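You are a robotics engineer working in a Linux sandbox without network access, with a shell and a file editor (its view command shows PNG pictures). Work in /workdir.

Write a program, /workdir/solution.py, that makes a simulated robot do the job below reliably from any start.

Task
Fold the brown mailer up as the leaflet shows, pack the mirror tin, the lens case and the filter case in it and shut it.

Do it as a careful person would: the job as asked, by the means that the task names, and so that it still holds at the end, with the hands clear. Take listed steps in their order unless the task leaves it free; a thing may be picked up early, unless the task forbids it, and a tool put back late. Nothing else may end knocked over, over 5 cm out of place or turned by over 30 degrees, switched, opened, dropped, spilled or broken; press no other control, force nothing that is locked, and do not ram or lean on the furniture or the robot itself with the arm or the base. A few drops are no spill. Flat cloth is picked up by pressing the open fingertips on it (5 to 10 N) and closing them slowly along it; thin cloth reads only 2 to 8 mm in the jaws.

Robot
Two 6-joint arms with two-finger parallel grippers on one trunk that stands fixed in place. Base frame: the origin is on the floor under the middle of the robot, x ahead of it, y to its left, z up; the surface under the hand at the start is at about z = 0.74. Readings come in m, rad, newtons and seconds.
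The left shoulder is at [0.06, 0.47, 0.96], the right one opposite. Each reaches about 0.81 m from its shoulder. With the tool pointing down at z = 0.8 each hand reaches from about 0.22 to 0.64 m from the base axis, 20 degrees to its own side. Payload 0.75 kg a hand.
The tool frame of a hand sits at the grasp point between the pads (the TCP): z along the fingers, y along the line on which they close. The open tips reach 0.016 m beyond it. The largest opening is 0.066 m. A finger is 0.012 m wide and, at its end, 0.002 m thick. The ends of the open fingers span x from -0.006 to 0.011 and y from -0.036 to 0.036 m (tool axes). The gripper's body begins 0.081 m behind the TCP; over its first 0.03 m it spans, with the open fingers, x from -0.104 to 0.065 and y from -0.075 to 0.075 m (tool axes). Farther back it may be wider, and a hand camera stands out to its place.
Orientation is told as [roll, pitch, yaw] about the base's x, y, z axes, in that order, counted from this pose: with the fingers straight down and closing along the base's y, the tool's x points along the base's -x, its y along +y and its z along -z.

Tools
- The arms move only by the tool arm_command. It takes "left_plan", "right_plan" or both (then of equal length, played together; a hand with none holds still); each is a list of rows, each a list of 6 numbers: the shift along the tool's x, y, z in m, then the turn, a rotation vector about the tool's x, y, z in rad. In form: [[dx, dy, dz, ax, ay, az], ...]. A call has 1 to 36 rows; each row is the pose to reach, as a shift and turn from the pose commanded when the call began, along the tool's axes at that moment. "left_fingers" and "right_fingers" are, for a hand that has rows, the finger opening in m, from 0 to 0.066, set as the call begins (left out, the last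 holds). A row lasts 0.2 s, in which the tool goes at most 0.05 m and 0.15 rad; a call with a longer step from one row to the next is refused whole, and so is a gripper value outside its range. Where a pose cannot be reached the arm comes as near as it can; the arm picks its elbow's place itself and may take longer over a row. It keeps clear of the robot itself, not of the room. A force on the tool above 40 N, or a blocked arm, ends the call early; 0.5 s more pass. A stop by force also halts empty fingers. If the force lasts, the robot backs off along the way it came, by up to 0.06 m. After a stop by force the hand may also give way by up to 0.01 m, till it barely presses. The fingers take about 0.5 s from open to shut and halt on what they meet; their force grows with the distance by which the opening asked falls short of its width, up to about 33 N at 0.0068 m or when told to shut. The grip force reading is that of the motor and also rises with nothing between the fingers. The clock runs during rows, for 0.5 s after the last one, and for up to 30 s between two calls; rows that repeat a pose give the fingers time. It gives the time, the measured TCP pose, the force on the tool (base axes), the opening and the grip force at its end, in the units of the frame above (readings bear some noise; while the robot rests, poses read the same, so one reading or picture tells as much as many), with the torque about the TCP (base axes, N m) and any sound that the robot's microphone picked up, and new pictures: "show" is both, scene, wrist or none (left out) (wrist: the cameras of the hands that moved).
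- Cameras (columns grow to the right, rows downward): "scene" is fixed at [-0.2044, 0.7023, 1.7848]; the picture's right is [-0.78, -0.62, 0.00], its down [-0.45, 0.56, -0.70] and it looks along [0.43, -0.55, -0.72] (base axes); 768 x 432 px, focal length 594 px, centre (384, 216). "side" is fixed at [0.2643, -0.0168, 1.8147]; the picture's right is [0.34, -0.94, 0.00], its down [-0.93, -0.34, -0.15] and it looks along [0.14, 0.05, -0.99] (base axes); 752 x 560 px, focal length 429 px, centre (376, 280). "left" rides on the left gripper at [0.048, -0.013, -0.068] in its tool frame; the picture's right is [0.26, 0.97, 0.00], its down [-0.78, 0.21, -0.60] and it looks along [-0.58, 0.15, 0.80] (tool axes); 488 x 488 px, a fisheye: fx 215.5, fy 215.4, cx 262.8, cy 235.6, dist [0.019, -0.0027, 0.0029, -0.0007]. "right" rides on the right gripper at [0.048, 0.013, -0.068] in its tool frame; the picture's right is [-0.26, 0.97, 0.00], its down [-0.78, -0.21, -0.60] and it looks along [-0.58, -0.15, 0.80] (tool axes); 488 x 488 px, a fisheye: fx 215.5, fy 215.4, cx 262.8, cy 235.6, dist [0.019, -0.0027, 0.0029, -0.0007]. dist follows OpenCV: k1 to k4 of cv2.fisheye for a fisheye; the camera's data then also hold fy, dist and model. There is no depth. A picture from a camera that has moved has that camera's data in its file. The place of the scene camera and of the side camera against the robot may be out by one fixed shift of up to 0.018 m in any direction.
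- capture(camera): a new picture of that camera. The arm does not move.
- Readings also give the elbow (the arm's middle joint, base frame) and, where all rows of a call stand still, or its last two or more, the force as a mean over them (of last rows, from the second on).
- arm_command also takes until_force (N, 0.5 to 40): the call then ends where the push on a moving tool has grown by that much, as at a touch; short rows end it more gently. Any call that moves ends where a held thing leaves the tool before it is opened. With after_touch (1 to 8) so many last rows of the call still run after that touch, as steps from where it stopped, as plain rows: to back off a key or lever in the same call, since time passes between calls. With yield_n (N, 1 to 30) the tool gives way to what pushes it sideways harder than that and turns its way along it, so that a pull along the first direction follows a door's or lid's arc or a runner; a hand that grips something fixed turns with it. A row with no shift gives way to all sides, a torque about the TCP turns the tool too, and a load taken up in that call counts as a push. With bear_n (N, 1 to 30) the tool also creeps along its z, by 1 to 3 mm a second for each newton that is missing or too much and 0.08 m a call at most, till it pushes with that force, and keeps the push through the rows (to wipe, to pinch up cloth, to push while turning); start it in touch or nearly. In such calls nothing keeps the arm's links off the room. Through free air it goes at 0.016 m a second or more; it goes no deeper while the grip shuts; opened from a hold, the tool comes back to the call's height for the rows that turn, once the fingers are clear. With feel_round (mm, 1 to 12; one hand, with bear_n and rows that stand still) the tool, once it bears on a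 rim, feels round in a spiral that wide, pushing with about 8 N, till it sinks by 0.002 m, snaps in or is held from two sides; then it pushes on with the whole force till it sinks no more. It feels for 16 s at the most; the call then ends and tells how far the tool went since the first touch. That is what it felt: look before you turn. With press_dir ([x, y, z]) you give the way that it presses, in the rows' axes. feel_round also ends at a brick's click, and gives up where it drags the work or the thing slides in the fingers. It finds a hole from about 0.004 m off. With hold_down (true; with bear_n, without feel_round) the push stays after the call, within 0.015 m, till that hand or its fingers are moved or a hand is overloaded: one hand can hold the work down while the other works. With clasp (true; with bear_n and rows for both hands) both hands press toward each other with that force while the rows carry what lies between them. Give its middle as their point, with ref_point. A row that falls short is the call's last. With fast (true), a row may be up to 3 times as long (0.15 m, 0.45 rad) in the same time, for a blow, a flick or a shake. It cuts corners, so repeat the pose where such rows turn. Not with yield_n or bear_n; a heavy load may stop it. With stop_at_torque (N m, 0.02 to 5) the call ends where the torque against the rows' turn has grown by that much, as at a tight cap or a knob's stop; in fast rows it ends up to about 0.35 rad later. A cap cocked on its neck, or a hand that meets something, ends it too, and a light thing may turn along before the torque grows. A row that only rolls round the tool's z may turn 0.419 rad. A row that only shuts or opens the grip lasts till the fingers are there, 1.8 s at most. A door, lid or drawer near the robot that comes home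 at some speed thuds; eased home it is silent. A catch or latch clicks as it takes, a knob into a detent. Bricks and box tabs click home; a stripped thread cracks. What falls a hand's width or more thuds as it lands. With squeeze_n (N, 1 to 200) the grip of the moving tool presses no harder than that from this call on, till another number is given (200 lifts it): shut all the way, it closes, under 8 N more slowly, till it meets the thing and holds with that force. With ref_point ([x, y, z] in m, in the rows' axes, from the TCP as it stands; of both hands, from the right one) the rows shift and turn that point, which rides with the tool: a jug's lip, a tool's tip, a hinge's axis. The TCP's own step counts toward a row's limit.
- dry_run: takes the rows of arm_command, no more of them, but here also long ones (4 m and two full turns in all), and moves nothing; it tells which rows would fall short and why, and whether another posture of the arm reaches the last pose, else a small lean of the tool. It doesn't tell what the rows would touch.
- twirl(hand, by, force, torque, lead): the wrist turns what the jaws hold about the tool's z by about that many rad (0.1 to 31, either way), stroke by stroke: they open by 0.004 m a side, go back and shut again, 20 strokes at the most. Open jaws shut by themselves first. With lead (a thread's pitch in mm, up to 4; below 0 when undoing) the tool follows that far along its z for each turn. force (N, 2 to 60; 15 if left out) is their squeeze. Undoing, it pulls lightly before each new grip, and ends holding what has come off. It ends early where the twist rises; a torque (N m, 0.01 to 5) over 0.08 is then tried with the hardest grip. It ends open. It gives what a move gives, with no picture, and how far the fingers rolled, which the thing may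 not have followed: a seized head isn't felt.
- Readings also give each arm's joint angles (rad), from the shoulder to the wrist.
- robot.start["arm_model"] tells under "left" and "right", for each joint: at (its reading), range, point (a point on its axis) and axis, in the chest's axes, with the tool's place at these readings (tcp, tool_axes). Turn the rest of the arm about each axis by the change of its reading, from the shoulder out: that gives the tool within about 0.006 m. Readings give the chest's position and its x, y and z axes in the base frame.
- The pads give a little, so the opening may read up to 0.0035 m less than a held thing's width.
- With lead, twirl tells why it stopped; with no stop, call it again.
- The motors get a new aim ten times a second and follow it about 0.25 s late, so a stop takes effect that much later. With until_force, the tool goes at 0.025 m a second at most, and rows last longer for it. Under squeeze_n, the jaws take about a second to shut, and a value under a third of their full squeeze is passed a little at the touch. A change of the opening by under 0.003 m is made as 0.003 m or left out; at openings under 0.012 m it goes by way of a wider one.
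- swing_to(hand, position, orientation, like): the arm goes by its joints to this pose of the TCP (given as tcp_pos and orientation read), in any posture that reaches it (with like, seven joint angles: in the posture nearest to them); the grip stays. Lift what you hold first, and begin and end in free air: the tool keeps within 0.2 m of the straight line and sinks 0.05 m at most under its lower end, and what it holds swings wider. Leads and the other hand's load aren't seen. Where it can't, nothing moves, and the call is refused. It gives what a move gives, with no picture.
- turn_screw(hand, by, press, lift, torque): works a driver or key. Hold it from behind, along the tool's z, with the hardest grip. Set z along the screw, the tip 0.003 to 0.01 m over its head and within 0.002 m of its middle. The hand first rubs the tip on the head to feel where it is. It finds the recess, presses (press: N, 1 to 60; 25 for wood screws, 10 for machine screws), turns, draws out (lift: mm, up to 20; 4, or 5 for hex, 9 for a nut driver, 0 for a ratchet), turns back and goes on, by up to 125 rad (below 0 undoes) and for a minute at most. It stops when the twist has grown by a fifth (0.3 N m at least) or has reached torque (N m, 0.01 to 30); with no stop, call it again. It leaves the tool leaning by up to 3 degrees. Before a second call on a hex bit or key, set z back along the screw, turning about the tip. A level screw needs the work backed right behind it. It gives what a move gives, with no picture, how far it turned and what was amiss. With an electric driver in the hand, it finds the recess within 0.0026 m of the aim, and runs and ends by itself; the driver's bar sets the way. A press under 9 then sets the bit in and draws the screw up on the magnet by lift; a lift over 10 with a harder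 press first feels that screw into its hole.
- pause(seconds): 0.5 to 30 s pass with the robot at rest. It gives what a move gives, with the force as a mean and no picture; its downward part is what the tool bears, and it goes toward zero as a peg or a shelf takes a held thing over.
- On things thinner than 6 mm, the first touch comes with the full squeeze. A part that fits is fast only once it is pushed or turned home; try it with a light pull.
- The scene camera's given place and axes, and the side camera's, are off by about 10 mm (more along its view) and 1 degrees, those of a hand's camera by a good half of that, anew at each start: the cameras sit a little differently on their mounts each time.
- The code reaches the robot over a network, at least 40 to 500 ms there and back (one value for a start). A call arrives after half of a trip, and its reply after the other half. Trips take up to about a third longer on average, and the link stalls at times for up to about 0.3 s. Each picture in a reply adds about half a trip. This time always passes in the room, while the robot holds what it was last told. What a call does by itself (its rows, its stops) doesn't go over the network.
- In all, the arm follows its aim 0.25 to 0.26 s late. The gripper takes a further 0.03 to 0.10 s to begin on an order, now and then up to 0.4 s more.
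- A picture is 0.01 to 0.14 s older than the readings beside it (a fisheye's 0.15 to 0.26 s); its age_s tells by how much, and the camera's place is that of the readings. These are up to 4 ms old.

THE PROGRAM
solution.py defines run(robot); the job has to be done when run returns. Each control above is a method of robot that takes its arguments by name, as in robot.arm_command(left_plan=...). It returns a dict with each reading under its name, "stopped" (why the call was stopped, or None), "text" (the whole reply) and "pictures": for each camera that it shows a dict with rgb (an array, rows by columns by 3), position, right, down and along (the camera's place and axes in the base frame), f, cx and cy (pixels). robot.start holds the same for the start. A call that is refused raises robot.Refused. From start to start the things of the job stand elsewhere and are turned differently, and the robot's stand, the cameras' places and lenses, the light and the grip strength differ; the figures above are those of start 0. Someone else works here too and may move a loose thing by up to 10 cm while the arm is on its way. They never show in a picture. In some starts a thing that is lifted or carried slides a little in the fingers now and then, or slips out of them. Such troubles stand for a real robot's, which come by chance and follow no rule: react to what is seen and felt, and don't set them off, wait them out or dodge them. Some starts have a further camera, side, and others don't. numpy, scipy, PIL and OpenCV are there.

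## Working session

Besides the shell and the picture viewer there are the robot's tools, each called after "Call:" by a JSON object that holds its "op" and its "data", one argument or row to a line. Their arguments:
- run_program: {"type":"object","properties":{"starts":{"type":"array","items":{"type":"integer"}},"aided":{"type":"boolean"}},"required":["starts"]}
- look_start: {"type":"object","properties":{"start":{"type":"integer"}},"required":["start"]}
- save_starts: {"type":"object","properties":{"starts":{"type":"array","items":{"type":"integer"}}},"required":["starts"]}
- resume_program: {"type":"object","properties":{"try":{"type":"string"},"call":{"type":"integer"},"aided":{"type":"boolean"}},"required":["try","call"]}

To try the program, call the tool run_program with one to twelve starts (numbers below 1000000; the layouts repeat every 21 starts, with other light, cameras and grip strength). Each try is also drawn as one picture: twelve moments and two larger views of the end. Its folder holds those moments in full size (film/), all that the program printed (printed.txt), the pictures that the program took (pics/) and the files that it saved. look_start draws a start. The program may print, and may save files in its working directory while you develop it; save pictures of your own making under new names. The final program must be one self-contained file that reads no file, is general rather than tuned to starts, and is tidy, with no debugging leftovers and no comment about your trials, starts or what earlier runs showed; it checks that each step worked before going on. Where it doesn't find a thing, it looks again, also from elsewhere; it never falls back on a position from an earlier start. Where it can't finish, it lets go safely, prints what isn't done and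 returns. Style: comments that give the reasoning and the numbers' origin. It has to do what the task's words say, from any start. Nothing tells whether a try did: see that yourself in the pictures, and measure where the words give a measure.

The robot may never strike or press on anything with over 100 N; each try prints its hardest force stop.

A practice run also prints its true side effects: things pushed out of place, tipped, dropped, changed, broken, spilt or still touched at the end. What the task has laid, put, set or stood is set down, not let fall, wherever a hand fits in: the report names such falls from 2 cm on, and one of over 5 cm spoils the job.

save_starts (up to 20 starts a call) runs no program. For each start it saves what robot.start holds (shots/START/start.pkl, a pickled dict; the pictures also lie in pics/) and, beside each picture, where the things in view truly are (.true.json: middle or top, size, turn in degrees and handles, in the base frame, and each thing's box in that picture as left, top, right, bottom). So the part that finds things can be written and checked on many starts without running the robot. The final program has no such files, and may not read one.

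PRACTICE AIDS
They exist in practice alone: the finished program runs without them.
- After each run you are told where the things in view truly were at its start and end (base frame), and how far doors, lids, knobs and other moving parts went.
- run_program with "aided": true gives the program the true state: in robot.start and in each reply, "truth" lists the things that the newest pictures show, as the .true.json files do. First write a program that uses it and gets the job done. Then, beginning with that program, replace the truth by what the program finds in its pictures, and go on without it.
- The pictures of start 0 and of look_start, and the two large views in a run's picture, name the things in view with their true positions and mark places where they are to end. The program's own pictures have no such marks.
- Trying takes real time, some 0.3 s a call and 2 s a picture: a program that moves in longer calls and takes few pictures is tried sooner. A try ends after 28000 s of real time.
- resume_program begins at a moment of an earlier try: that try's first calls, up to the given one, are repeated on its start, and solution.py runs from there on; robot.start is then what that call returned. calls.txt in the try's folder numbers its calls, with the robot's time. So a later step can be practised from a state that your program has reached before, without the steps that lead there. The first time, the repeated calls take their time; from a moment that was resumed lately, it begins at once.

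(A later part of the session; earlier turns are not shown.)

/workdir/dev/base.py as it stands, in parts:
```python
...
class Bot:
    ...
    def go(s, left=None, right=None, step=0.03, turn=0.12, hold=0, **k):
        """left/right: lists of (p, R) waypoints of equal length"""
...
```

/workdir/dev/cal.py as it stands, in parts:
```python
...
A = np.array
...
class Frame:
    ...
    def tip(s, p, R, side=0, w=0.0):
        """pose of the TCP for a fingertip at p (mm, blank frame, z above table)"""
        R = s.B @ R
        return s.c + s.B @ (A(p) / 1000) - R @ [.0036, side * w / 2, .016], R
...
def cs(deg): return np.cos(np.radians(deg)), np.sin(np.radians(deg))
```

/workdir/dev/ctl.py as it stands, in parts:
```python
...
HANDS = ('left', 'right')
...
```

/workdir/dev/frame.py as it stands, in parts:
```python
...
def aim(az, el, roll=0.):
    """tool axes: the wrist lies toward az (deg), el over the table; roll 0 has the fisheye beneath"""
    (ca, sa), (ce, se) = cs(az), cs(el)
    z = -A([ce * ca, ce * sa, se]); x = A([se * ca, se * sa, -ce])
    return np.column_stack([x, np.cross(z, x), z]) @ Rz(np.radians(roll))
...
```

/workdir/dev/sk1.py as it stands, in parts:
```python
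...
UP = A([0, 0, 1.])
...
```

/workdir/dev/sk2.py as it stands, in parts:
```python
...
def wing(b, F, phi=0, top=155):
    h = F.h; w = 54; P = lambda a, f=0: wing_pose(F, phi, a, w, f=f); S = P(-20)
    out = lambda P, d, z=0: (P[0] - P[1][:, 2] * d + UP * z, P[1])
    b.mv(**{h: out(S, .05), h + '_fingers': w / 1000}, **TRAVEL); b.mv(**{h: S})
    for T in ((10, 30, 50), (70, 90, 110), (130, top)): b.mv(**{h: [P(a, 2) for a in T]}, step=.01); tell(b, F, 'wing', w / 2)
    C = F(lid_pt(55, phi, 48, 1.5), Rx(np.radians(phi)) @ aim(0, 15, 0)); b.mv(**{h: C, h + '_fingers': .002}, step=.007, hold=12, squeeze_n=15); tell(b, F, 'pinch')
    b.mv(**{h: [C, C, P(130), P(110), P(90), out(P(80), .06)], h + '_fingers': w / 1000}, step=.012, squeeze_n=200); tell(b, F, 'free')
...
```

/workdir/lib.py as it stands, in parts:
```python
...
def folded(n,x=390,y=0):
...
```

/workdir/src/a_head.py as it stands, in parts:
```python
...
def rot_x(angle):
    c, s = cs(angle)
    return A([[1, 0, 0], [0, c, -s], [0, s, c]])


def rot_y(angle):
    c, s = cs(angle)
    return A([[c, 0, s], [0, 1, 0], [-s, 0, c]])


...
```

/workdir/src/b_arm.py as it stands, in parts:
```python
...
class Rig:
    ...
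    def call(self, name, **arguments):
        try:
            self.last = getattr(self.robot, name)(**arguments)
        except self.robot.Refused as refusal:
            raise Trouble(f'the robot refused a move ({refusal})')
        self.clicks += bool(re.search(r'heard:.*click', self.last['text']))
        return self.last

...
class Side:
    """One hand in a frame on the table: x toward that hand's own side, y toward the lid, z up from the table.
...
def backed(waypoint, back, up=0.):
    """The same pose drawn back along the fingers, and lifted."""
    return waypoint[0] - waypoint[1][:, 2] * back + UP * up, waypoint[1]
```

```bash
cd /workdir; cat > src/g_fold.py <<'E'
# ----------------------------------------------------------------------------------------------------------- folding
#
# A crease resists with about 1 N m for each metre, and springs back by about half: folded to 50 degrees it rests near
# 15, from 100 near 50, from 170 near 90. Held for ten seconds it rests some 10 degrees farther. So each panel is
# folded well past square. The pads do not slide on card, so a fingertip keeps to its panel's own arc.
# In each step F is the hand that folds and G the hand that holds the mailer down.

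def press(G, at, R, force, off=0.):
    """Comes down on flat card from just over it."""
    G.go([G.tip([*at, 16], R, off), G.tip([*at, 5], R, off), G.tip([*at, 5], R, off, -force * UP)], step=15)


def hold_flat(G, at, R, force, fingers, height=110):
    G.go(G.tip([*at, height], R), fingers, travel=True)
    press(G, at, R, force)


def rise(G, by):
    G.go(backed(G.rig.arms[G.hand].goal, 0, by), step=30)


def crease_by_edge(F, crease, y, reach, angle):
    """Raises a flap that lies flat by friction: the outer pad presses on its free edge and takes it along its arc.

    A fingertip is too blunt to get under 3 mm card, but it does get under the flap as this leaves it.
    """
    R, out, foot = aim(0, 85, 90), A([1., 0, 0]), A([crease, y, 0.])

    def at(p, push=(0, 0, 0)):
        return F.tip(foot + p, R, -OPEN / 2, push)

    F.go(at(out * (reach + 9) + 90 * UP), OPEN, travel=True)
    F.go(at(out * (reach + 9) + 10 * UP), step=30)
    plan = [at(out * (reach + 9), -2.5 * UP)] * 2 + [at(out * reach, -2.5 * UP - 3 * out)]
    plan += [at(out * reach, -2.5 * UP - 8 * out)] * 2 + [at(out * reach, -8 * out)]
    for c, s in map(cs, np.arange(5, angle + 1, 5)):
        plan.append(at(out * (reach * c + CARD / 2 * s) + UP * reach * s, -8 * (out * c + UP * s)))
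    F.go(plan, step=6, hold=8)
    F.go([at(out * (reach + 12) + 45 * UP), at(out * (reach + 25) + 80 * UP)])


def wall_point(side, x, angle, r, behind):
    """A point r from the crease of the front (side -1) or back wall (+1), so far behind its middle plane."""
    c, s = cs(angle)
    return A([x, side * (HALF_WIDTH + r * c + behind * s), CARD / 2 + r * s - behind * c])


def crease_wing(F, G, mailer):
    """A lid wing is the way in under the lid, by which the back wall is raised."""
    hold_flat(G, (40, 172), aim(10, 62), 18, 0, 90)
    crease_by_edge(F, WING_CREASE, 172, WING, 50)
    rise(G, 60)


# The back wall's angle, and for the finger under the lid: its x, its slope, the hand's turn about the crease, and its
# distance from the crease. The hand flattens as it gets room, and lags in its turn to spare the wrist.
LIFT = A([(0, 94, 29, 0, 115), (7, 92, 28, 6, 115), (14, 86, 24, 11, 115), (22, 78, 18, 18, 115), (35, 72, 10, 28, 115),
          (70, 72, 6, 56, 115), (90, 72, 0, 75, 115), (110, 72, -8, 85, 115), (130, 72, -14, 92, 115),
          (145, 72, -20, 95, 115), (155, 72, -24, 95, 115)])


def raise_back(F, G, mailer):
    def under_lid(angle, force=2., r=115):
        x, slope, turn = (np.interp(angle, LIFT[:, 0], LIFT[:, i]) for i in (1, 2, 3))
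        c, s = cs(angle)
        return F.tip(wall_point(1, x, angle, r, 0), rot_x(turn) @ aim(0, slope, 90), -OPEN / 2, force * A([0, -s, c]))

    start = mailer['back']
    if start < 35:
        # While the pull is upward the base itself has to be held; the holder comes from the front to clear the lid.
        hold_flat(G, (10, 0), aim(-90, 50), 14, OPEN, 60)
    if start < 10:
        chisel = aim(0, 29, 90)
        F.go(F.tip([145, 170, 70], chisel, -OPEN / 2), OPEN, travel=True)
        F.go(F.tip([145, 170, 12], chisel, -OPEN / 2))
        F.go([F.tip([x, y, z], chisel, -OPEN / 2) for x, y, z in ((140, 168, 2), (120, 168, 1), (94, 166, 2))], step=8)
    else:
        F.go(backed(under_lid(start - 10), 90), OPEN, travel=True)
        F.go(under_lid(start - 10, 0))
    if start < 35:
        F.go([under_lid(angle, 1.5) for angle in (7, 14, 22, 35, 50, 65, 80, 97) if angle > start], step=10)
        F.go([under_lid(angle, 0) for angle in (80, 65, 50, 38)], step=15)
        rise(G, 50)
        start = 48
    # The lid comes down over the base, so the holder now stands aside, on the side wall's crease.
    hold_flat(G, (147, 10), aim(0, 55), 20, OPEN, 55)
    r = 95      # nearer to the wall, so that the lid's own crease takes less of the turn
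    F.go(under_lid(start - 10, 0, r))
    F.go([under_lid(angle, 2, r) for angle in (50, 65, 80, 95, 110, 122, 134, 144, 152) if angle > start], step=12)
    F.rig.call('pause', seconds=15)
    F.go([under_lid(angle, 0, r) for angle in (135, 120, 105, 90, 75, 68)], step=15)
    F.go(backed(under_lid(70, 0, r), 95))
    rise(G, 60)


def crease_front(F, G, mailer):
    """One fingertip stands on the base by the crease, the other grips the front wall's edge, and the hand tips over."""
    def stand(z, tilt, force=0., inside=4., half=OPEN / 2):
        return F.tip([22, inside - HALF_WIDTH, z], rot_x(tilt) @ aim(0, 90), half, -force * UP)

    F.go(stand(100, 2), OPEN, travel=True)
    F.go(stand(12, 2), step=30)
    F.go([stand(3, 2), stand(3, 2, 20)], step=5, hold=1)
    F.go(stand(3, 2, 20), WALL - 4, hold=5, squeeze_n=15)
    half = F.rig.opening(F.hand) / 2
    F.go(stand(3, -32, 20, 4 - OPEN / 2 + half, half), turn=3.5, hold=6)
    F.go(stand(3, -10, 10, 4 - OPEN / 2 + half, half), turn=6)
    F.go([stand(3, -10), stand(3, -10), stand(70, -10)], OPEN, squeeze_n=200)


def raise_front(F, G, mailer):
    def behind_wall(x, angle, force=3., out=0.):
        """Up to 85 degrees the outer pad carries the wall's edge; from there its tip pushes on the wall's face."""
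        c, s = cs(angle)
        R = rot_x(np.interp(angle, (30, 80, 100, 170), (15, 12, 12, 25))) @ aim(0, 78)
        under = np.interp(angle, (12, 45), (10, 8))
        if angle <= 85:
            p = A([x, -HALF_WIDTH - WALL * c - CARD / 2 * s - out + under * .22, WALL * s - under])
        else:
            p = wall_point(-1, x, angle, 48, CARD / 2) + [0, -out, 1.3]
        push = np.interp(angle, (12, 40), (0, 1)) * A([0, s, c]) + np.interp(angle, (45, 80), (1.7, 0)) * A([0, c, -s])
        return F.tip(p, R, -(OPEN if angle < 100 else 24) / 2, force * push)

    start = max(12, mailer['front'] - 3)
    if start < 40:
        hold_flat(G, (60, -15), aim(0, 58), 18, 0)
        F.go(backed(behind_wall(35, start, 0, 9), 0, 70), OPEN, travel=True)
        F.go(behind_wall(35, start, 0, 9), step=15)
        F.go([behind_wall(35, angle) for angle in (start, start, 20, 28, 36, 45, 55, 65, 75, 85, 97) if angle >= start],
             step=8)
        F.go([behind_wall(35, 85, 0), behind_wall(35, 65, 0), behind_wall(35, 45, 0, 8)], step=12)
        rise(G, 90)
        start = 45
    else:
        F.go(backed(behind_wall(35, min(start, 85), 0, 9), 0, 50), OPEN, travel=True)
    # The wall comes down over the base, so the holder now stands aside, and the push is near it.
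    hold_flat(G, (149, 0), aim(0, 52), 20, OPEN, 100)
    F.go(behind_wall(-30, min(start, 85), 0, 8))
    F.go([behind_wall(-30, angle) for angle in (50, 62, 74, 85, 95) if angle > start], step=8)
    F.go(behind_wall(-30, 115), 24)
    F.go([behind_wall(-30, angle) for angle in (130, 142, 155, 165)], step=8)
    F.rig.call('pause', seconds=15)
    F.go([behind_wall(-30, angle, 0) for angle in (150, 135, 120, 100)] + [behind_wall(-30, 100, 0, 24)], step=12)
    rise(F, 60)
    rise(G, 70)


def swing_flap(F, at, pinch, start):
    """Folds an ear or a wing: one finger takes it round, then both pinch it flat on its panel.

    at(angle, opening, force) is the waypoint with the leading fingertip on the flap, pinch the one about the panel.
    From 110 degrees on the other finger backs the panel, which the flap would else push out of square.
    """
    F.go(backed(at(start - 14, 54), 60, 20), 54, travel=True)
    F.go(at(start - 14, 54))
    F.go([at(angle, 54, 1.5) for angle in (10, 30, 50, 70, 90, 108) if angle > start], step=10)
    for angle, opening in ((115, 35), (135, 28), (152, 20)):
        F.go(at(angle, opening, 1.5), opening, step=5)
    F.go(pinch, 2, step=7, hold=12, squeeze_n=15)
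    F.go([pinch, pinch, at(130, 54), at(110, 54), at(90, 54), backed(at(80, 54), 60)], 54, step=12, squeeze_n=200)


def finger_gap(angle):
    """From a flap's middle plane to the fingertip: at first the pad's length meets the flap's edge, then the tip."""
    return np.interp(angle, (-30, 25, 60, 130, 170), (14, 5, 2, 1.5, 1.5))


def fold_ear(F, side, wall, start):
    # The front ear is taken from higher up, over the table's edge; the back ear from under the lid's wing.
    height, R = (36, aim(0, 26)) if side > 0 else (22, aim(3, 48))
    foot = A([0, side * HALF_WIDTH, CARD / 2])

    def at(angle, opening, force=0.):
        c, s = cs(angle)
        gap = finger_gap(angle) + (side < 0) * np.interp(angle, (0, 40, 90, 150), (1, 4, 1, 0))
        lean = rot_x(side * (wall - 90))
        return F.tip(foot + lean @ [EAR_CREASE + 33 * c + gap * s, side * (gap * c - 33 * s), height], lean @ R,
                     side * opening / 2, force * A([-s, -side * c, 0]))

    lean = rot_x(side * (max(wall, 88) - 90))
    swing_flap(F, at, F.tip(foot + lean @ [63, -side * CARD / 2, height], lean @ R), start)


def fold_ears(F, G, mailer):
    # An ear jams on the side wall if its own wall leans in past square. The holder prevents that: the back of its
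    # half open finger stops the front wall, the end of its rail stops the lid.
    hold_flat(G, (22, -13), aim(0, 58), 16, 30)
    for side, wall in ((-1, 'front'), (1, 'back')):
        angle = mailer[f'{F.hand} {wall} ear']
        if angle < EAR_DONE:
            fold_ear(F, side, np.clip(mailer[wall], 75, 86), angle)
    rise(G, 105)


def grip_front(G, x, wall, force):
    """Pinches the front wall, sets it square and bears down on it."""
    def at(z, y=-HALF_WIDTH, force=0.):
        return G.tip([x + (z - 42) * .3, y, z], aim(0, 60), 0, -force * UP)

    y = wall_point(-1, 0, wall, 42, 0)[1]
    G.go([G.tip([170, -80, 110], aim(0, 60)), at(76, -80)], 30, travel=True)
    G.go([at(70, y), at(42, y)])
    G.go(at(42), 0, hold=4, squeeze_n=200)
    G.go(at(42, force=force), hold=1)


def leave_front(G):
    goal = G.rig.arms[G.hand].goal
    G.go(goal, hold=1)
    G.go(goal, 30, hold=2)
    G.go([(goal[0] + G.axes @ shift, goal[1]) for shift in ([9, 0, 30], [10, -30, 33])]
         + [G.tip([170, -75, 110], aim(0, 60))], step=30)


def crease_side(F, G, mailer):
    grip_front(G, 50, mailer['front'], 16)
    crease_by_edge(F, HALF_LENGTH + OUTER + TOP, -25, INNER, 55)
    leave_front(G)


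def roll_side(F, G, mailer):
    """Stands the outer wall up, rolls the inner wall over the ears and clicks its tab into the base."""
    def on_inner(outer, top, inner, r, slope, opening=0., force=0., down=0.):
        """The leading fingertip on the inner wall, r from its crease, for these angles of the three creases."""
        total = outer + top + inner
        x, z = (A([HALF_LENGTH, CARD / 2]) + OUTER * A(cs(outer)) + TOP * A(cs(outer + top)) + r * A(cs(total))
                + np.interp(total, (13, 75, 130, 170), (7, 3.7, 3.7, 1.5)) * A(cs(total - 90)))
        c, s = cs(total + 90)
        tilt = np.interp(outer + top, (0, 60, 80, 95), (0, 12, 12, 25))     # to the front, to clear the upright lid
        return F.tip([x, -12, z], rot_x(tilt) @ aim(0, slope, 90), -opening / 2, force * A([c, 0, s]) - down * UP)

    grip_front(G, 50, mailer['front'], 16)
    if mailer[F.hand + ' outer'] < 25:
        # A first pass far out on the inner wall lifts the whole side, so that it rests half way up.
        R = aim(0, 50, 90)
        F.go(F.tip([223, -15, 75], R), 0, travel=True)
        F.go([F.tip([223, -15, 10], R), F.tip([223, -15, 2.5], R)])
        F.go([F.tip([209, -15, 2.5], R), F.tip([204, -15, 14], R, 0, [-2, 0, 1]), on_inner(0, 7, 38, 45, 50, 0, 2)], step=6)
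        F.go([on_inner(outer, 7, inner, 45, slope, 0, 2) for outer, inner, slope in (
            (8, 36, 50), (16, 32, 50), (26, 28, 50), (36, 26, 50), (47, 25, 55), (58, 25, 62), (70, 25, 72),
            (82, 25, 76), (92, 25, 78))], step=12)
        F.go([on_inner(outer, 3, 15, 45, slope) for outer, slope in ((75, 68), (55, 52), (30, 42))], step=25)
    else:
        F.go(backed(on_inner(30, 3, 15, 45, 42), 40, 40), 0, travel=True)
        F.go(on_inner(30, 3, 15, 45, 42))
    # The second pass pushes close to the narrow top strip, so that this is folded too and not only the inner wall.
    F.go(on_inner(30, 3, 15, 17, 40, 40), 40)
    F.go([on_inner(outer, 5, 20, 17, slope, 40, 1.5) for outer, slope in ((45, 43), (60, 53), (75, 68), (91, 80))], step=8)
    F.go([on_inner(91, top, inner, 18, slope, 40, 2, 2) for top, inner, slope in ((35, 28, 85), (60, 34, 88), (85, 42, 90))],
         step=5)
    # With the other finger behind the outer wall, the hand wipes the inner wall down and pinches it home at its foot.
    R = rot_x(23) @ aim(0, 90, 90)
    for z, opening in ((36, 36), (24, 34), (13, 32)):
        F.go(F.tip([83 + (36 - z) / 23, -8, z], R), opening, step=5)
    F.go(F.tip([90, -8, 12], R), 0, step=2, hold=5, squeeze_n=14)
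    leave_front(G)

    def rolled(angle, force=0.):
        return F.tip(A([93., -8, 53]) + rot_y(-angle) @ [-3, 0, -4], rot_y(-angle) @ R, 0, -force * UP)

    # The tab now stands over its slot. Gripped at the top and rolled inward, the inner wall sinks till it clicks.
    F.go(F.tip([87, -8, 13], R), 20, hold=2, squeeze_n=200)
    F.go(F.tip([88, -8, 49], R), step=8, hold=1)
    F.go(rolled(0), 0, hold=8, squeeze_n=17)
    clicks = F.rig.clicks
    for angle in (8, 14, 20, 26, 32):
        F.go(rolled(angle, 6), turn=2.3, hold=1)
        if F.rig.clicks > clicks:
            break
    F.go(rolled(angle), 34, hold=3, squeeze_n=200)
    F.go([rolled(10), F.tip([90, -25, 95], R), F.tip([170, -25, 110], R)])


def lid_point(x, lid, s, inside=0.):
    """A point s along the lid from its crease and so far off its inner face; lid is 0 upright and 90 shut."""
    c, n = cs(lid)
    return A([x, HALF_WIDTH - s * n - inside * c, CARD / 2 + WALL + s * c - inside * n])


def tuck_point(x, lid, tuck, r, inside=0.):
    c, n = cs(lid + tuck)
    return lid_point(x, lid, LID) + [0, -r * n - inside * c, r * c - inside * n]


def fold_wing(F, G, mailer):
    lid = np.clip(mailer['lid'] + mailer['back'] - 90, -10, 10)
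    R = rot_x(lid) @ aim(0, 15)

    def at(angle, opening, force=0.):
        (c, s), gap = cs(angle), finger_gap(angle)
        return F.tip(lid_point(WING_CREASE + 33 * c + gap * s, lid, 48, 33 * s - gap * c), R, opening / 2,
                     force * A([-s, -c, 0]))

    grip_front(G, -35, mailer['front'], 18)     # across the middle, near the push, or the mailer would spin
    swing_flap(F, at, F.tip(lid_point(55, lid, 48, CARD / 2), R), mailer[F.hand + ' wing'] - 6)
    leave_front(G)


def press_side(G):
    """Bears on a side wall's top strip from outside, low, which leaves the lid its way."""
    def at(x, z, force=0.):
        return G.tip([x, -12, z], aim(3, 24), 0, -force * UP)

    G.go(at(140, 100), 0, travel=True)
    G.go([at(88.5, 74), at(88.5, 65.5), at(88.5, 65.5, 20)], step=12, hold=1)


def leave_side(G):
    G.go([G.tip(p, aim(3, 24)) for p in ([88.5, -12, 66], [96, -12, 78], [170, -20, 100])])


def fold_tuck(F, G, mailer):
    """A push would only tip the lid, whose crease is as soft. So the flap is gripped from the side and twisted."""
    lid, start = np.clip(mailer['lid'] + mailer['back'] - 90, -10, 15), mailer['tuck']

    def at(angle, x=62):
        return F.tip(tuck_point(x, lid, angle, 35), rot_x(lid + angle) @ aim(0, 12, 180))

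    press_side(G)
    F.go(at(start, 160), 40, travel=True)
    F.go(at(start))
    F.go(at(start), 0, hold=4, squeeze_n=200)
    F.go([at(angle) for angle in np.linspace(start, 108, 11)], hold=10)
    F.go([at(angle) for angle in (90, 75, 62, 54)])
    F.go(at(54), 24, hold=2)
    F.go(at(54, 160))
    leave_side(G)


def shut_lid(F, G, mailer):
    """The front finger brings the lid down by its flap and curls that in; the rear finger then presses the lid home."""
    def on_flap(lid, tuck, force=0., drag=0., gap=3.):
        c, n = cs(lid + tuck)
        R = rot_x(np.interp(lid + tuck, (130, 182), (0, 22))) @ aim(0, 66)
        return F.tip(tuck_point(-20, lid, tuck, 32, -gap), R, -23, force * A([0, -c, -n]) + drag * A([0, -n, c]))

    def on_lid(lid, force=0.):
        R = rot_x(np.interp(lid, (66, 80), (22, 0))) @ aim(0, 66)
        return F.tip(lid_point(-20, lid, 62, -3), R, 30, -force * UP)

    lid, tuck = mailer['lid'] + mailer['back'] - 90, mailer['tuck']
    press_side(G)
    F.go([F.tip([170, 10, 215], aim(0, 66)), on_flap(lid, tuck - 39, gap=12)], 46, travel=True)
    # The flap's tip reaches the front wall's top with the lid at 60 degrees; from 105 degrees on it passes inside.
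    path = [(0, 68, 1.5, 0), (3, 84, 3, 0), (14, 88, 3, .5), (25, 90, 3, .5), (35, 92, 3, .8), (45, 95, 3.5, .8),
            (47, 108, 4.5, 1), (49, 121, 5, 2), (55, 121, 5, 2), (60, 121, 5, 2), (67, 118, 4.5, 2)]
    F.go([on_flap(lid, tuck)] + [on_flap(max(point[0], lid), *point[1:]) for point in path if point[1] > tuck], step=8)
    F.go(on_lid(69, 3), 60, hold=2)
    leave_side(G)
    F.go([on_lid(*point) for point in ((75, 4), (82, 4), (88, 5), (90, 8))], step=6, hold=8)
    F.go([on_lid(90), F.tip([25, -40, 130], aim(0, 66))])


E
python3 - <<'E'
exec(open('/workdir/lib.py').read())
for h in HANDS:
    F=Side(None,h,folded(0))
    for R in (aim(0,78),aim(0,90),aim(0,85,90),aim(0,29,90),aim(0,90,90),aim(0,15)): print(h,R[:,1])
    break
E
```

```text
left [ 0. -1.  0.]
left [ 0. -1.  0.]
left [-1.   -0.    0.09]
left [-0.48 -0.    0.87]
left [-1. -0.  0.]
left [ 0. -1.  0.]
```

```bash
cd /workdir; ls; wc -l src/*; cat src/a_head.py src/b_arm.py
```

```text
calib003.pkl
chk.py
dev
geom0.py
jl.py
lg.py
lib.py
mk.py
mont.py
pics
runs
shots
showtruth.py
solution.py
src
start0
t1.py
t10.py
t11.py
t12.py
t13.py
t14.py
t15.py
t16.py
t17.py
t18.py
t19.py
t2.py
t20.py
t21.py
t22.py
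t23.py
t24.py
t3.py
t4.py
t5.py
t6.py
t7.py
t8.py
t9.py
u1.py
u2.py
u3.py
v
   66 src/a_head.py
  261 src/b_arm.py
  100 src/c_model.py
   57 src/d_view.py
  235 src/e_fit.py
  353 src/g_fold.py
 1072 total
"""Folds a roll-end mailer from its flat blank, packs three things in it and shuts it.

The hands' cameras do all the seeing. The flat blank first serves as a calibration target for both arms; after that a
hinged model of the mailer is fitted to a pair of pictures before and after each step, which tells where the mailer is
and whether the step took. Lengths are in mm, forces in N and angles in degrees; only joint angles and rotation
vectors are in rad.
"""
import re

import cv2
import numpy as np
from scipy.optimize import least_squares, minimize
from scipy.spatial.transform import Rotation

A = np.array
HANDS = ('left', 'right')
OTHER = {'left': 'right', 'right': 'left'}
UP = A([0., 0., 1.])
TABLE = 740.        # height of the surface under the hands, from the robot's description


class Trouble(Exception):
    """A step cannot go on as planned."""


# ---------------------------------------------------------------------------------------------------------- geometry

def cs(angle):
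    return np.cos(np.radians(angle)), np.sin(np.radians(angle))


def wrap(angle):
    return (angle + 180) % 360 - 180


def heading(v):
    return np.degrees(np.arctan2(v[1], v[0]))


def rot_x(angle):
    c, s = cs(angle)
    return A([[1, 0, 0], [0, c, -s], [0, s, c]])


def rot_y(angle):
    c, s = cs(angle)
    return A([[c, 0, s], [0, 1, 0], [-s, 0, c]])


def rot_z(angle):
    c, s = cs(angle)
    return A([[c, -s, 0], [s, c, 0], [0, 0, 1]])


def rot(vector):
    return cv2.Rodrigues(A(vector, float))[0]


def rot_vector(R):
    return Rotation.from_matrix(R).as_rotvec()


def unit(v):
    return v / np.linalg.norm(v, axis=-1, keepdims=True)


# -------------------------------------------------------------------------------------------------------------- arms

# Shoulders, links and joint ranges as the robot's arm model gives them. The two arms are mirror images.
SHOULDER = {'left': A([60., 470., 960.]), 'right': A([60., -470., 960.])}
MIRROR = {'left': -1., 'right': 1.}
UPPER_ARM, UPPER_ARM_BEND, FOREARM, WRIST_TO_TCP = 305.85, 11.218, 300., 200.
JOINT_LOW = A([-3.054, -1.815, .035, -3.054, -1.83, -3.054])
JOINT_HIGH = A([3.054, 1.2217, 3.1067, 3.054, 2.199, 3.054])
FLANGE = A([[0., 0, 1], [0, 1, 0], [-1, 0, 0]])
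DOWN = np.diag([-1., 1., -1.])      # the tool's axes at roll = pitch = yaw = 0
OPEN = 66.
STIFFNESS = A([160., 250, 250, 100, 150, 100]) * 1000       # N mm of torque for each rad that a joint lags


def chain(hand, q):
    """The TCP's place, the tool's axes, and a point on and the direction of each joint's axis."""
    m, d, shoulder = MIRROR[hand], np.degrees(q), SHOULDER[hand]
    waist = rot_z(m * d[0])
    elbow = shoulder + waist @ rot_y(d[1] + UPPER_ARM_BEND) @ [0, 0, UPPER_ARM]
    forearm = waist @ rot_y(d[1] + d[2] - 90)
    wrist = elbow + forearm[:, 0] * FOREARM
    rolled = forearm @ rot_x(m * d[3])
    flange = rolled @ rot_y(d[4]) @ rot_x(m * d[5])
    return (wrist + flange[:, 0] * WRIST_TO_TCP, flange @ FLANGE, A([shoulder, shoulder, elbow, wrist, wrist, wrist]),
            A([m * UP, waist[:, 1], waist[:, 1], m * forearm[:, 0], rolled[:, 1], m * flange[:, 0]]))


def forward(hand, q):
    return chain(hand, q)[:2]


def jacobian(hand, q, back=0.):
    """How each joint moves the point that lies so far behind the TCP."""
    p, R, points, axes = chain(hand, q)
    return np.cross(axes, p - back * R[:, 2] - points).T


def inverse(hand, p, R):
    """Joint angles with the elbow up and the wrist bent down, or None out of reach."""
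    m, d = MIRROR[hand], p - R[:, 2] * WRIST_TO_TCP - SHOULDER[hand]
    span = np.linalg.norm(d)
    if span > UPPER_ARM + FOREARM:
        return None
    rise = np.arctan2(d[2], np.hypot(d[0], d[1]))
    at_shoulder = np.arccos((UPPER_ARM ** 2 + span ** 2 - FOREARM ** 2) / (2 * UPPER_ARM * span))
    at_wrist = np.arccos((FOREARM ** 2 + span ** 2 - UPPER_ARM ** 2) / (2 * FOREARM * span))
    lean, pitch = np.pi / 2 - rise - at_shoulder - np.radians(UPPER_ARM_BEND), at_wrist - rise
    M = (rot_z(heading(d)) @ rot_y(np.degrees(pitch))).T @ R @ FLANGE.T
    return A([m * np.radians(heading(d)), lean, pitch - lean + np.pi / 2, m * np.arctan2(M[1, 0], -M[2, 0]),
              np.arccos(np.clip(M[0, 0], -1, 1)), m * np.arctan2(M[0, 1], M[0, 2])])


def feasible(hand, poses):
    """All within reach, with room to the joints' ends and away from the straight wrist and the straight elbow."""
    angles = [inverse(hand, *pose[:2]) for pose in poses]
    return all(q is not None and q[4] > .28 and q[2] > .35 and np.all((q > JOINT_LOW + .1) & (q < JOINT_HIGH - .1))
               for q in angles)


class Arm:
    """What is known about one arm."""

    def __init__(self, hand):
        self.hand = hand
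        self.offsets = np.zeros(6)      # true joint angles less their readings
        self.mount = np.zeros(6)        # the camera's shift and turn from its told place on the hand
        self.droop = np.zeros(6)        # the part of each joint's lag that is learnt in free air
        self.command = None             # the pose last commanded, from which the next rows count
        self.goal = None                # the true pose last aimed at
        self.push = np.zeros(3)         # the force last asked of the fingertips

    def slack(self, q):
        """Middle and half width of each joint's lag. Both grow with the joint's lever on the hand's weight."""
        lever = jacobian(self.hand, q, back=130)[2] / 1000
        middle = A([0, 0, .33, 0, 0, 0]) - A([0, 3., 0, 6.5, 5.3, 0]) * lever
        return self.droop + np.radians(middle), np.radians([.17, .3 + 1.8 * abs(lever[1]), .45, .25, .27, .25])


class Rig:
    """Moves the true fingertips along waypoints (place, axes[, push]).

    The joints are soft and have friction, so each commanded joint leads by its slack in the way that it is going,
    and by the give that makes the wanted push.
    """

    def __init__(self, robot):
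        self.robot, self.last = robot, robot.start
        self.arms = {hand: Arm(hand) for hand in HANDS}
        self.clicks = 0

    def call(self, name, **arguments):
        try:
            self.last = getattr(self.robot, name)(**arguments)
        except self.robot.Refused as refusal:
            raise Trouble(f'the robot refused a move ({refusal})')
        self.clicks += bool(re.search(r'heard:.*click', self.last['text']))
        return self.last

    def joints(self, hand):
        return np.delete(A(self.last[hand + '_joint angles']), 2)       # the third reading is no joint

    def pose(self, hand):
        return forward(hand, self.joints(hand) + self.arms[hand].offsets)

    def opening(self, hand):
        return self.last[hand + '_grip_width'] * 1000

    def take_over(self, hand):
        """After a call that ended early, the rows count from where the arm stands."""
        arm = self.arms[hand]
        arm.command, arm.goal, arm.push = forward(hand, self.joints(hand)), self.pose(hand), np.zeros(3)

    def swing(self, hand, pose):
        """Goes to a pose by the robot's own planner; from there on the commanded pose is known exactly."""
        arm = self.arms[hand]
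        q = inverse(hand, *pose[:2]) - arm.offsets
        p, R = forward(hand, q)
        self.call('swing_to', hand=hand, position=(p / 1000).tolist(), like=np.insert(q, 2, 0).tolist(),
                  orientation=Rotation.from_matrix(R @ DOWN).as_euler('xyz').tolist())
        arm.command, arm.goal, arm.push = (p, R), pose[:2], np.zeros(3)

    def legs(self, hand, waypoints, step, turn, by_joints):
        """For each waypoint, the true joint angles as a function of 0..1, and the number of rows that it needs."""
        def solve(p, R):
            q = inverse(hand, p, R)
            if q is None:
                raise Trouble(f'a pose is out of the {hand} reach')
            return q

        def leg(p0, R0, p1, R1):
            q0, q1, turning = solve(p0, R0), solve(p1, R1), rot_vector(R0.T @ R1)
            if by_joints:
                return lambda u: q0 + (q1 - q0) * u
            return lambda u: solve(p0 + (p1 - p0) * u, R0 @ rot(turning * u))

        poses = [self.arms[hand].goal] + [w[:2] for w in waypoints]
        out = []
        for a, b in zip(poses, poses[1:]):
            path = leg(*a, *b)
            shift, angle = np.sum(strides([forward(hand, path(u)) for u in np.linspace(0, 1, 5)]), 0)
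            out.append((path, max(1, int(np.ceil(max(shift / step, np.degrees(angle) / turn) - 1e-6)))))
        return out

    def commands(self, hand, waypoints, legs, counts):
        """The joint angles to command, row by row, beginning with the present command."""
        arm, q = self.arms[hand], self.joints(hand)
        rows = [inverse(hand, *arm.command)]
        middle, half = arm.slack(q)
        way = np.clip((rows[0] + middle - q) / half, -1, 1)
        for waypoint, (path, _), count in zip(waypoints, legs, counts):
            before, arm.push = arm.push, waypoint[2] if len(waypoint) > 2 else np.zeros(3)
            for u in np.arange(1, count + 1) / count:
                aim_q = path(u) - arm.offsets
                way = np.clip(way + (aim_q - q) / np.radians(.06), -1, 1)       # turns over within the readings' step
                q = aim_q
                middle, half = arm.slack(q)
                give = jacobian(hand, q).T @ (before + (arm.push - before) * u) / STIFFNESS
                rows.append(q - middle + half * way + give)
        arm.goal = waypoints[-1][:2]
        return rows, way

    def move(self, plans, fingers=None, step=20., turn=7., hold=0, travel=False, **options):
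        """plans: a waypoint or a list of them for each hand. step and turn bound a row of 0.2 s; hold adds rows at rest.

        travel goes through free air, by the joints and at nearly the top speed.
        """
        plans = {hand: plan if isinstance(plan, list) else [plan] for hand, plan in plans.items()}
        if travel:
            step, turn = 45., 8.
        legs = {hand: self.legs(hand, plan, step, turn, travel) for hand, plan in plans.items()}
        counts = np.max([[count for _, count in legs[hand]] for hand in plans], 0)
        angles, ways, rows = {}, {}, {hand: [] for hand in plans}
        for hand in plans:
            angles[hand], ways[hand] = self.commands(hand, plans[hand], legs[hand], counts)
        steps = np.max([strides([forward(hand, q) for q in angles[hand]]) for hand in plans], 0)
        for i, (shift, angle) in enumerate(steps):
            parts = max(1, int(np.ceil(max(shift / 47, angle / .142))))     # a row may have 50 mm and 0.15 rad
            for hand in plans:
                a, b = angles[hand][i:i + 2]
                rows[hand] += [forward(hand, a + (b - a) * (k + 1) / parts) for k in range(parts)]
        for hand, width in (fingers or {}).items():
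            options[hand + '_fingers'] = float(width) / 1000
        self.play({hand: poses + poses[-1:] * hold for hand, poses in rows.items()}, options)
        if travel:
            for hand in plans:
                arm = self.arms[hand]
                error = self.joints(hand) + arm.offsets - inverse(hand, *arm.goal)
                arm.droop += .35 * np.clip(error, -.01, .01) * (abs(ways[hand]) > .99)

    def play(self, rows, options):
        """Sends the poses in calls of 36 rows at most."""
        while any(rows.values()):
            total = len(next(iter(rows.values())))
            count = min(36, total)
            before = {hand: arm.command for hand, arm in self.arms.items()}
            arguments = {key: value for key, value in options.items() if key != 'show' or count == total}
            for hand, poses in rows.items():
                p0, R0 = before[hand]
                arguments[hand + '_plan'] = [np.r_[R0.T @ (p - p0) / 1000, rot_vector(R0.T @ R)].tolist()
                                             for p, R in poses[:count]]
                self.arms[hand].command = poses[count - 1]
            reply = self.call('arm_command', **arguments)
            stopped = reply['stopped']
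            if stopped and 'held thing' in stopped:
                # Card that brushes past both pads counts as a lost load. Both hands then go on from where they are.
                row = re.search(r'row (\d+)', stopped)
                done = min(int(row.group(1)) if row else count, count) - 1
                rows = {hand: rows[hand][done:] if hand in rows else [before[hand]] * (total - done) for hand in HANDS}
                for hand in HANDS:
                    p0, R0 = self.arms[hand].command = forward(hand, self.joints(hand))
                    p1, R1 = rows[hand][0]
                    rows[hand] = [(p0 + (p1 - p0) * u, R0 @ rot(rot_vector(R0.T @ R1) * u))
                                  for u in (1 / 3, 2 / 3)] + rows[hand]
            elif stopped or 'out of reach' in reply['text']:
                raise Trouble(f'a move ended early ({stopped or "a row fell short"})')
            else:
                rows = {hand: poses[count:] for hand, poses in rows.items()}


def strides(poses):
    """Shift and turn from each pose to the next."""
    return A([(np.linalg.norm(b[0] - a[0]), np.linalg.norm(rot_vector(a[1].T @ b[1])))
              for a, b in zip(poses, poses[1:])])


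def aim(azimuth, elevation, roll=0.):
    """Tool axes with the wrist toward that azimuth and so high over the table. At roll 0 the fisheye is beneath."""
    (ca, sa), (ce, se) = cs(azimuth), cs(elevation)
    x, z = A([se * ca, se * sa, -ce]), -A([ce * ca, ce * sa, se])
    return np.column_stack([x, np.cross(z, x), z]) @ rot_z(roll)


class Side:
    """One hand in a frame on the table: x toward that hand's own side, y toward the lid, z up from the table.

    The mailer is symmetric, so one set of waypoints serves both hands.
    """

    def __init__(self, rig, hand, place):
        self.rig, self.hand = rig, hand
        self.origin = A([place['x'], place['y'], TABLE])
        self.axes = rot_z(place['yaw']) @ np.diag([MIRROR[hand], 1, 1])

    def tip(self, p, R, off=0., push=(0., 0., 0.)):
        """The waypoint that puts a fingertip's middle at p; off is how far that tip lies along the tool's y."""
        tcp = A(p, float) - R @ [3.6, off, 16]
        return self.origin + self.axes @ tcp, self.axes @ R @ np.diag([1, MIRROR[self.hand], 1]), self.axes @ push

    def where(self, off=0.):
        p, R = self.rig.pose(self.hand)
        return self.axes.T @ (p + R @ [3.6, off * MIRROR[self.hand], 16] - self.origin)

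    def go(self, plan, fingers=None, **options):
        self.rig.move({self.hand: plan}, None if fingers is None else {self.hand: fingers}, **options)


def backed(waypoint, back, up=0.):
    """The same pose drawn back along the fingers, and lifted."""
    return waypoint[0] - waypoint[1][:, 2] * back + UP * up, waypoint[1]
```

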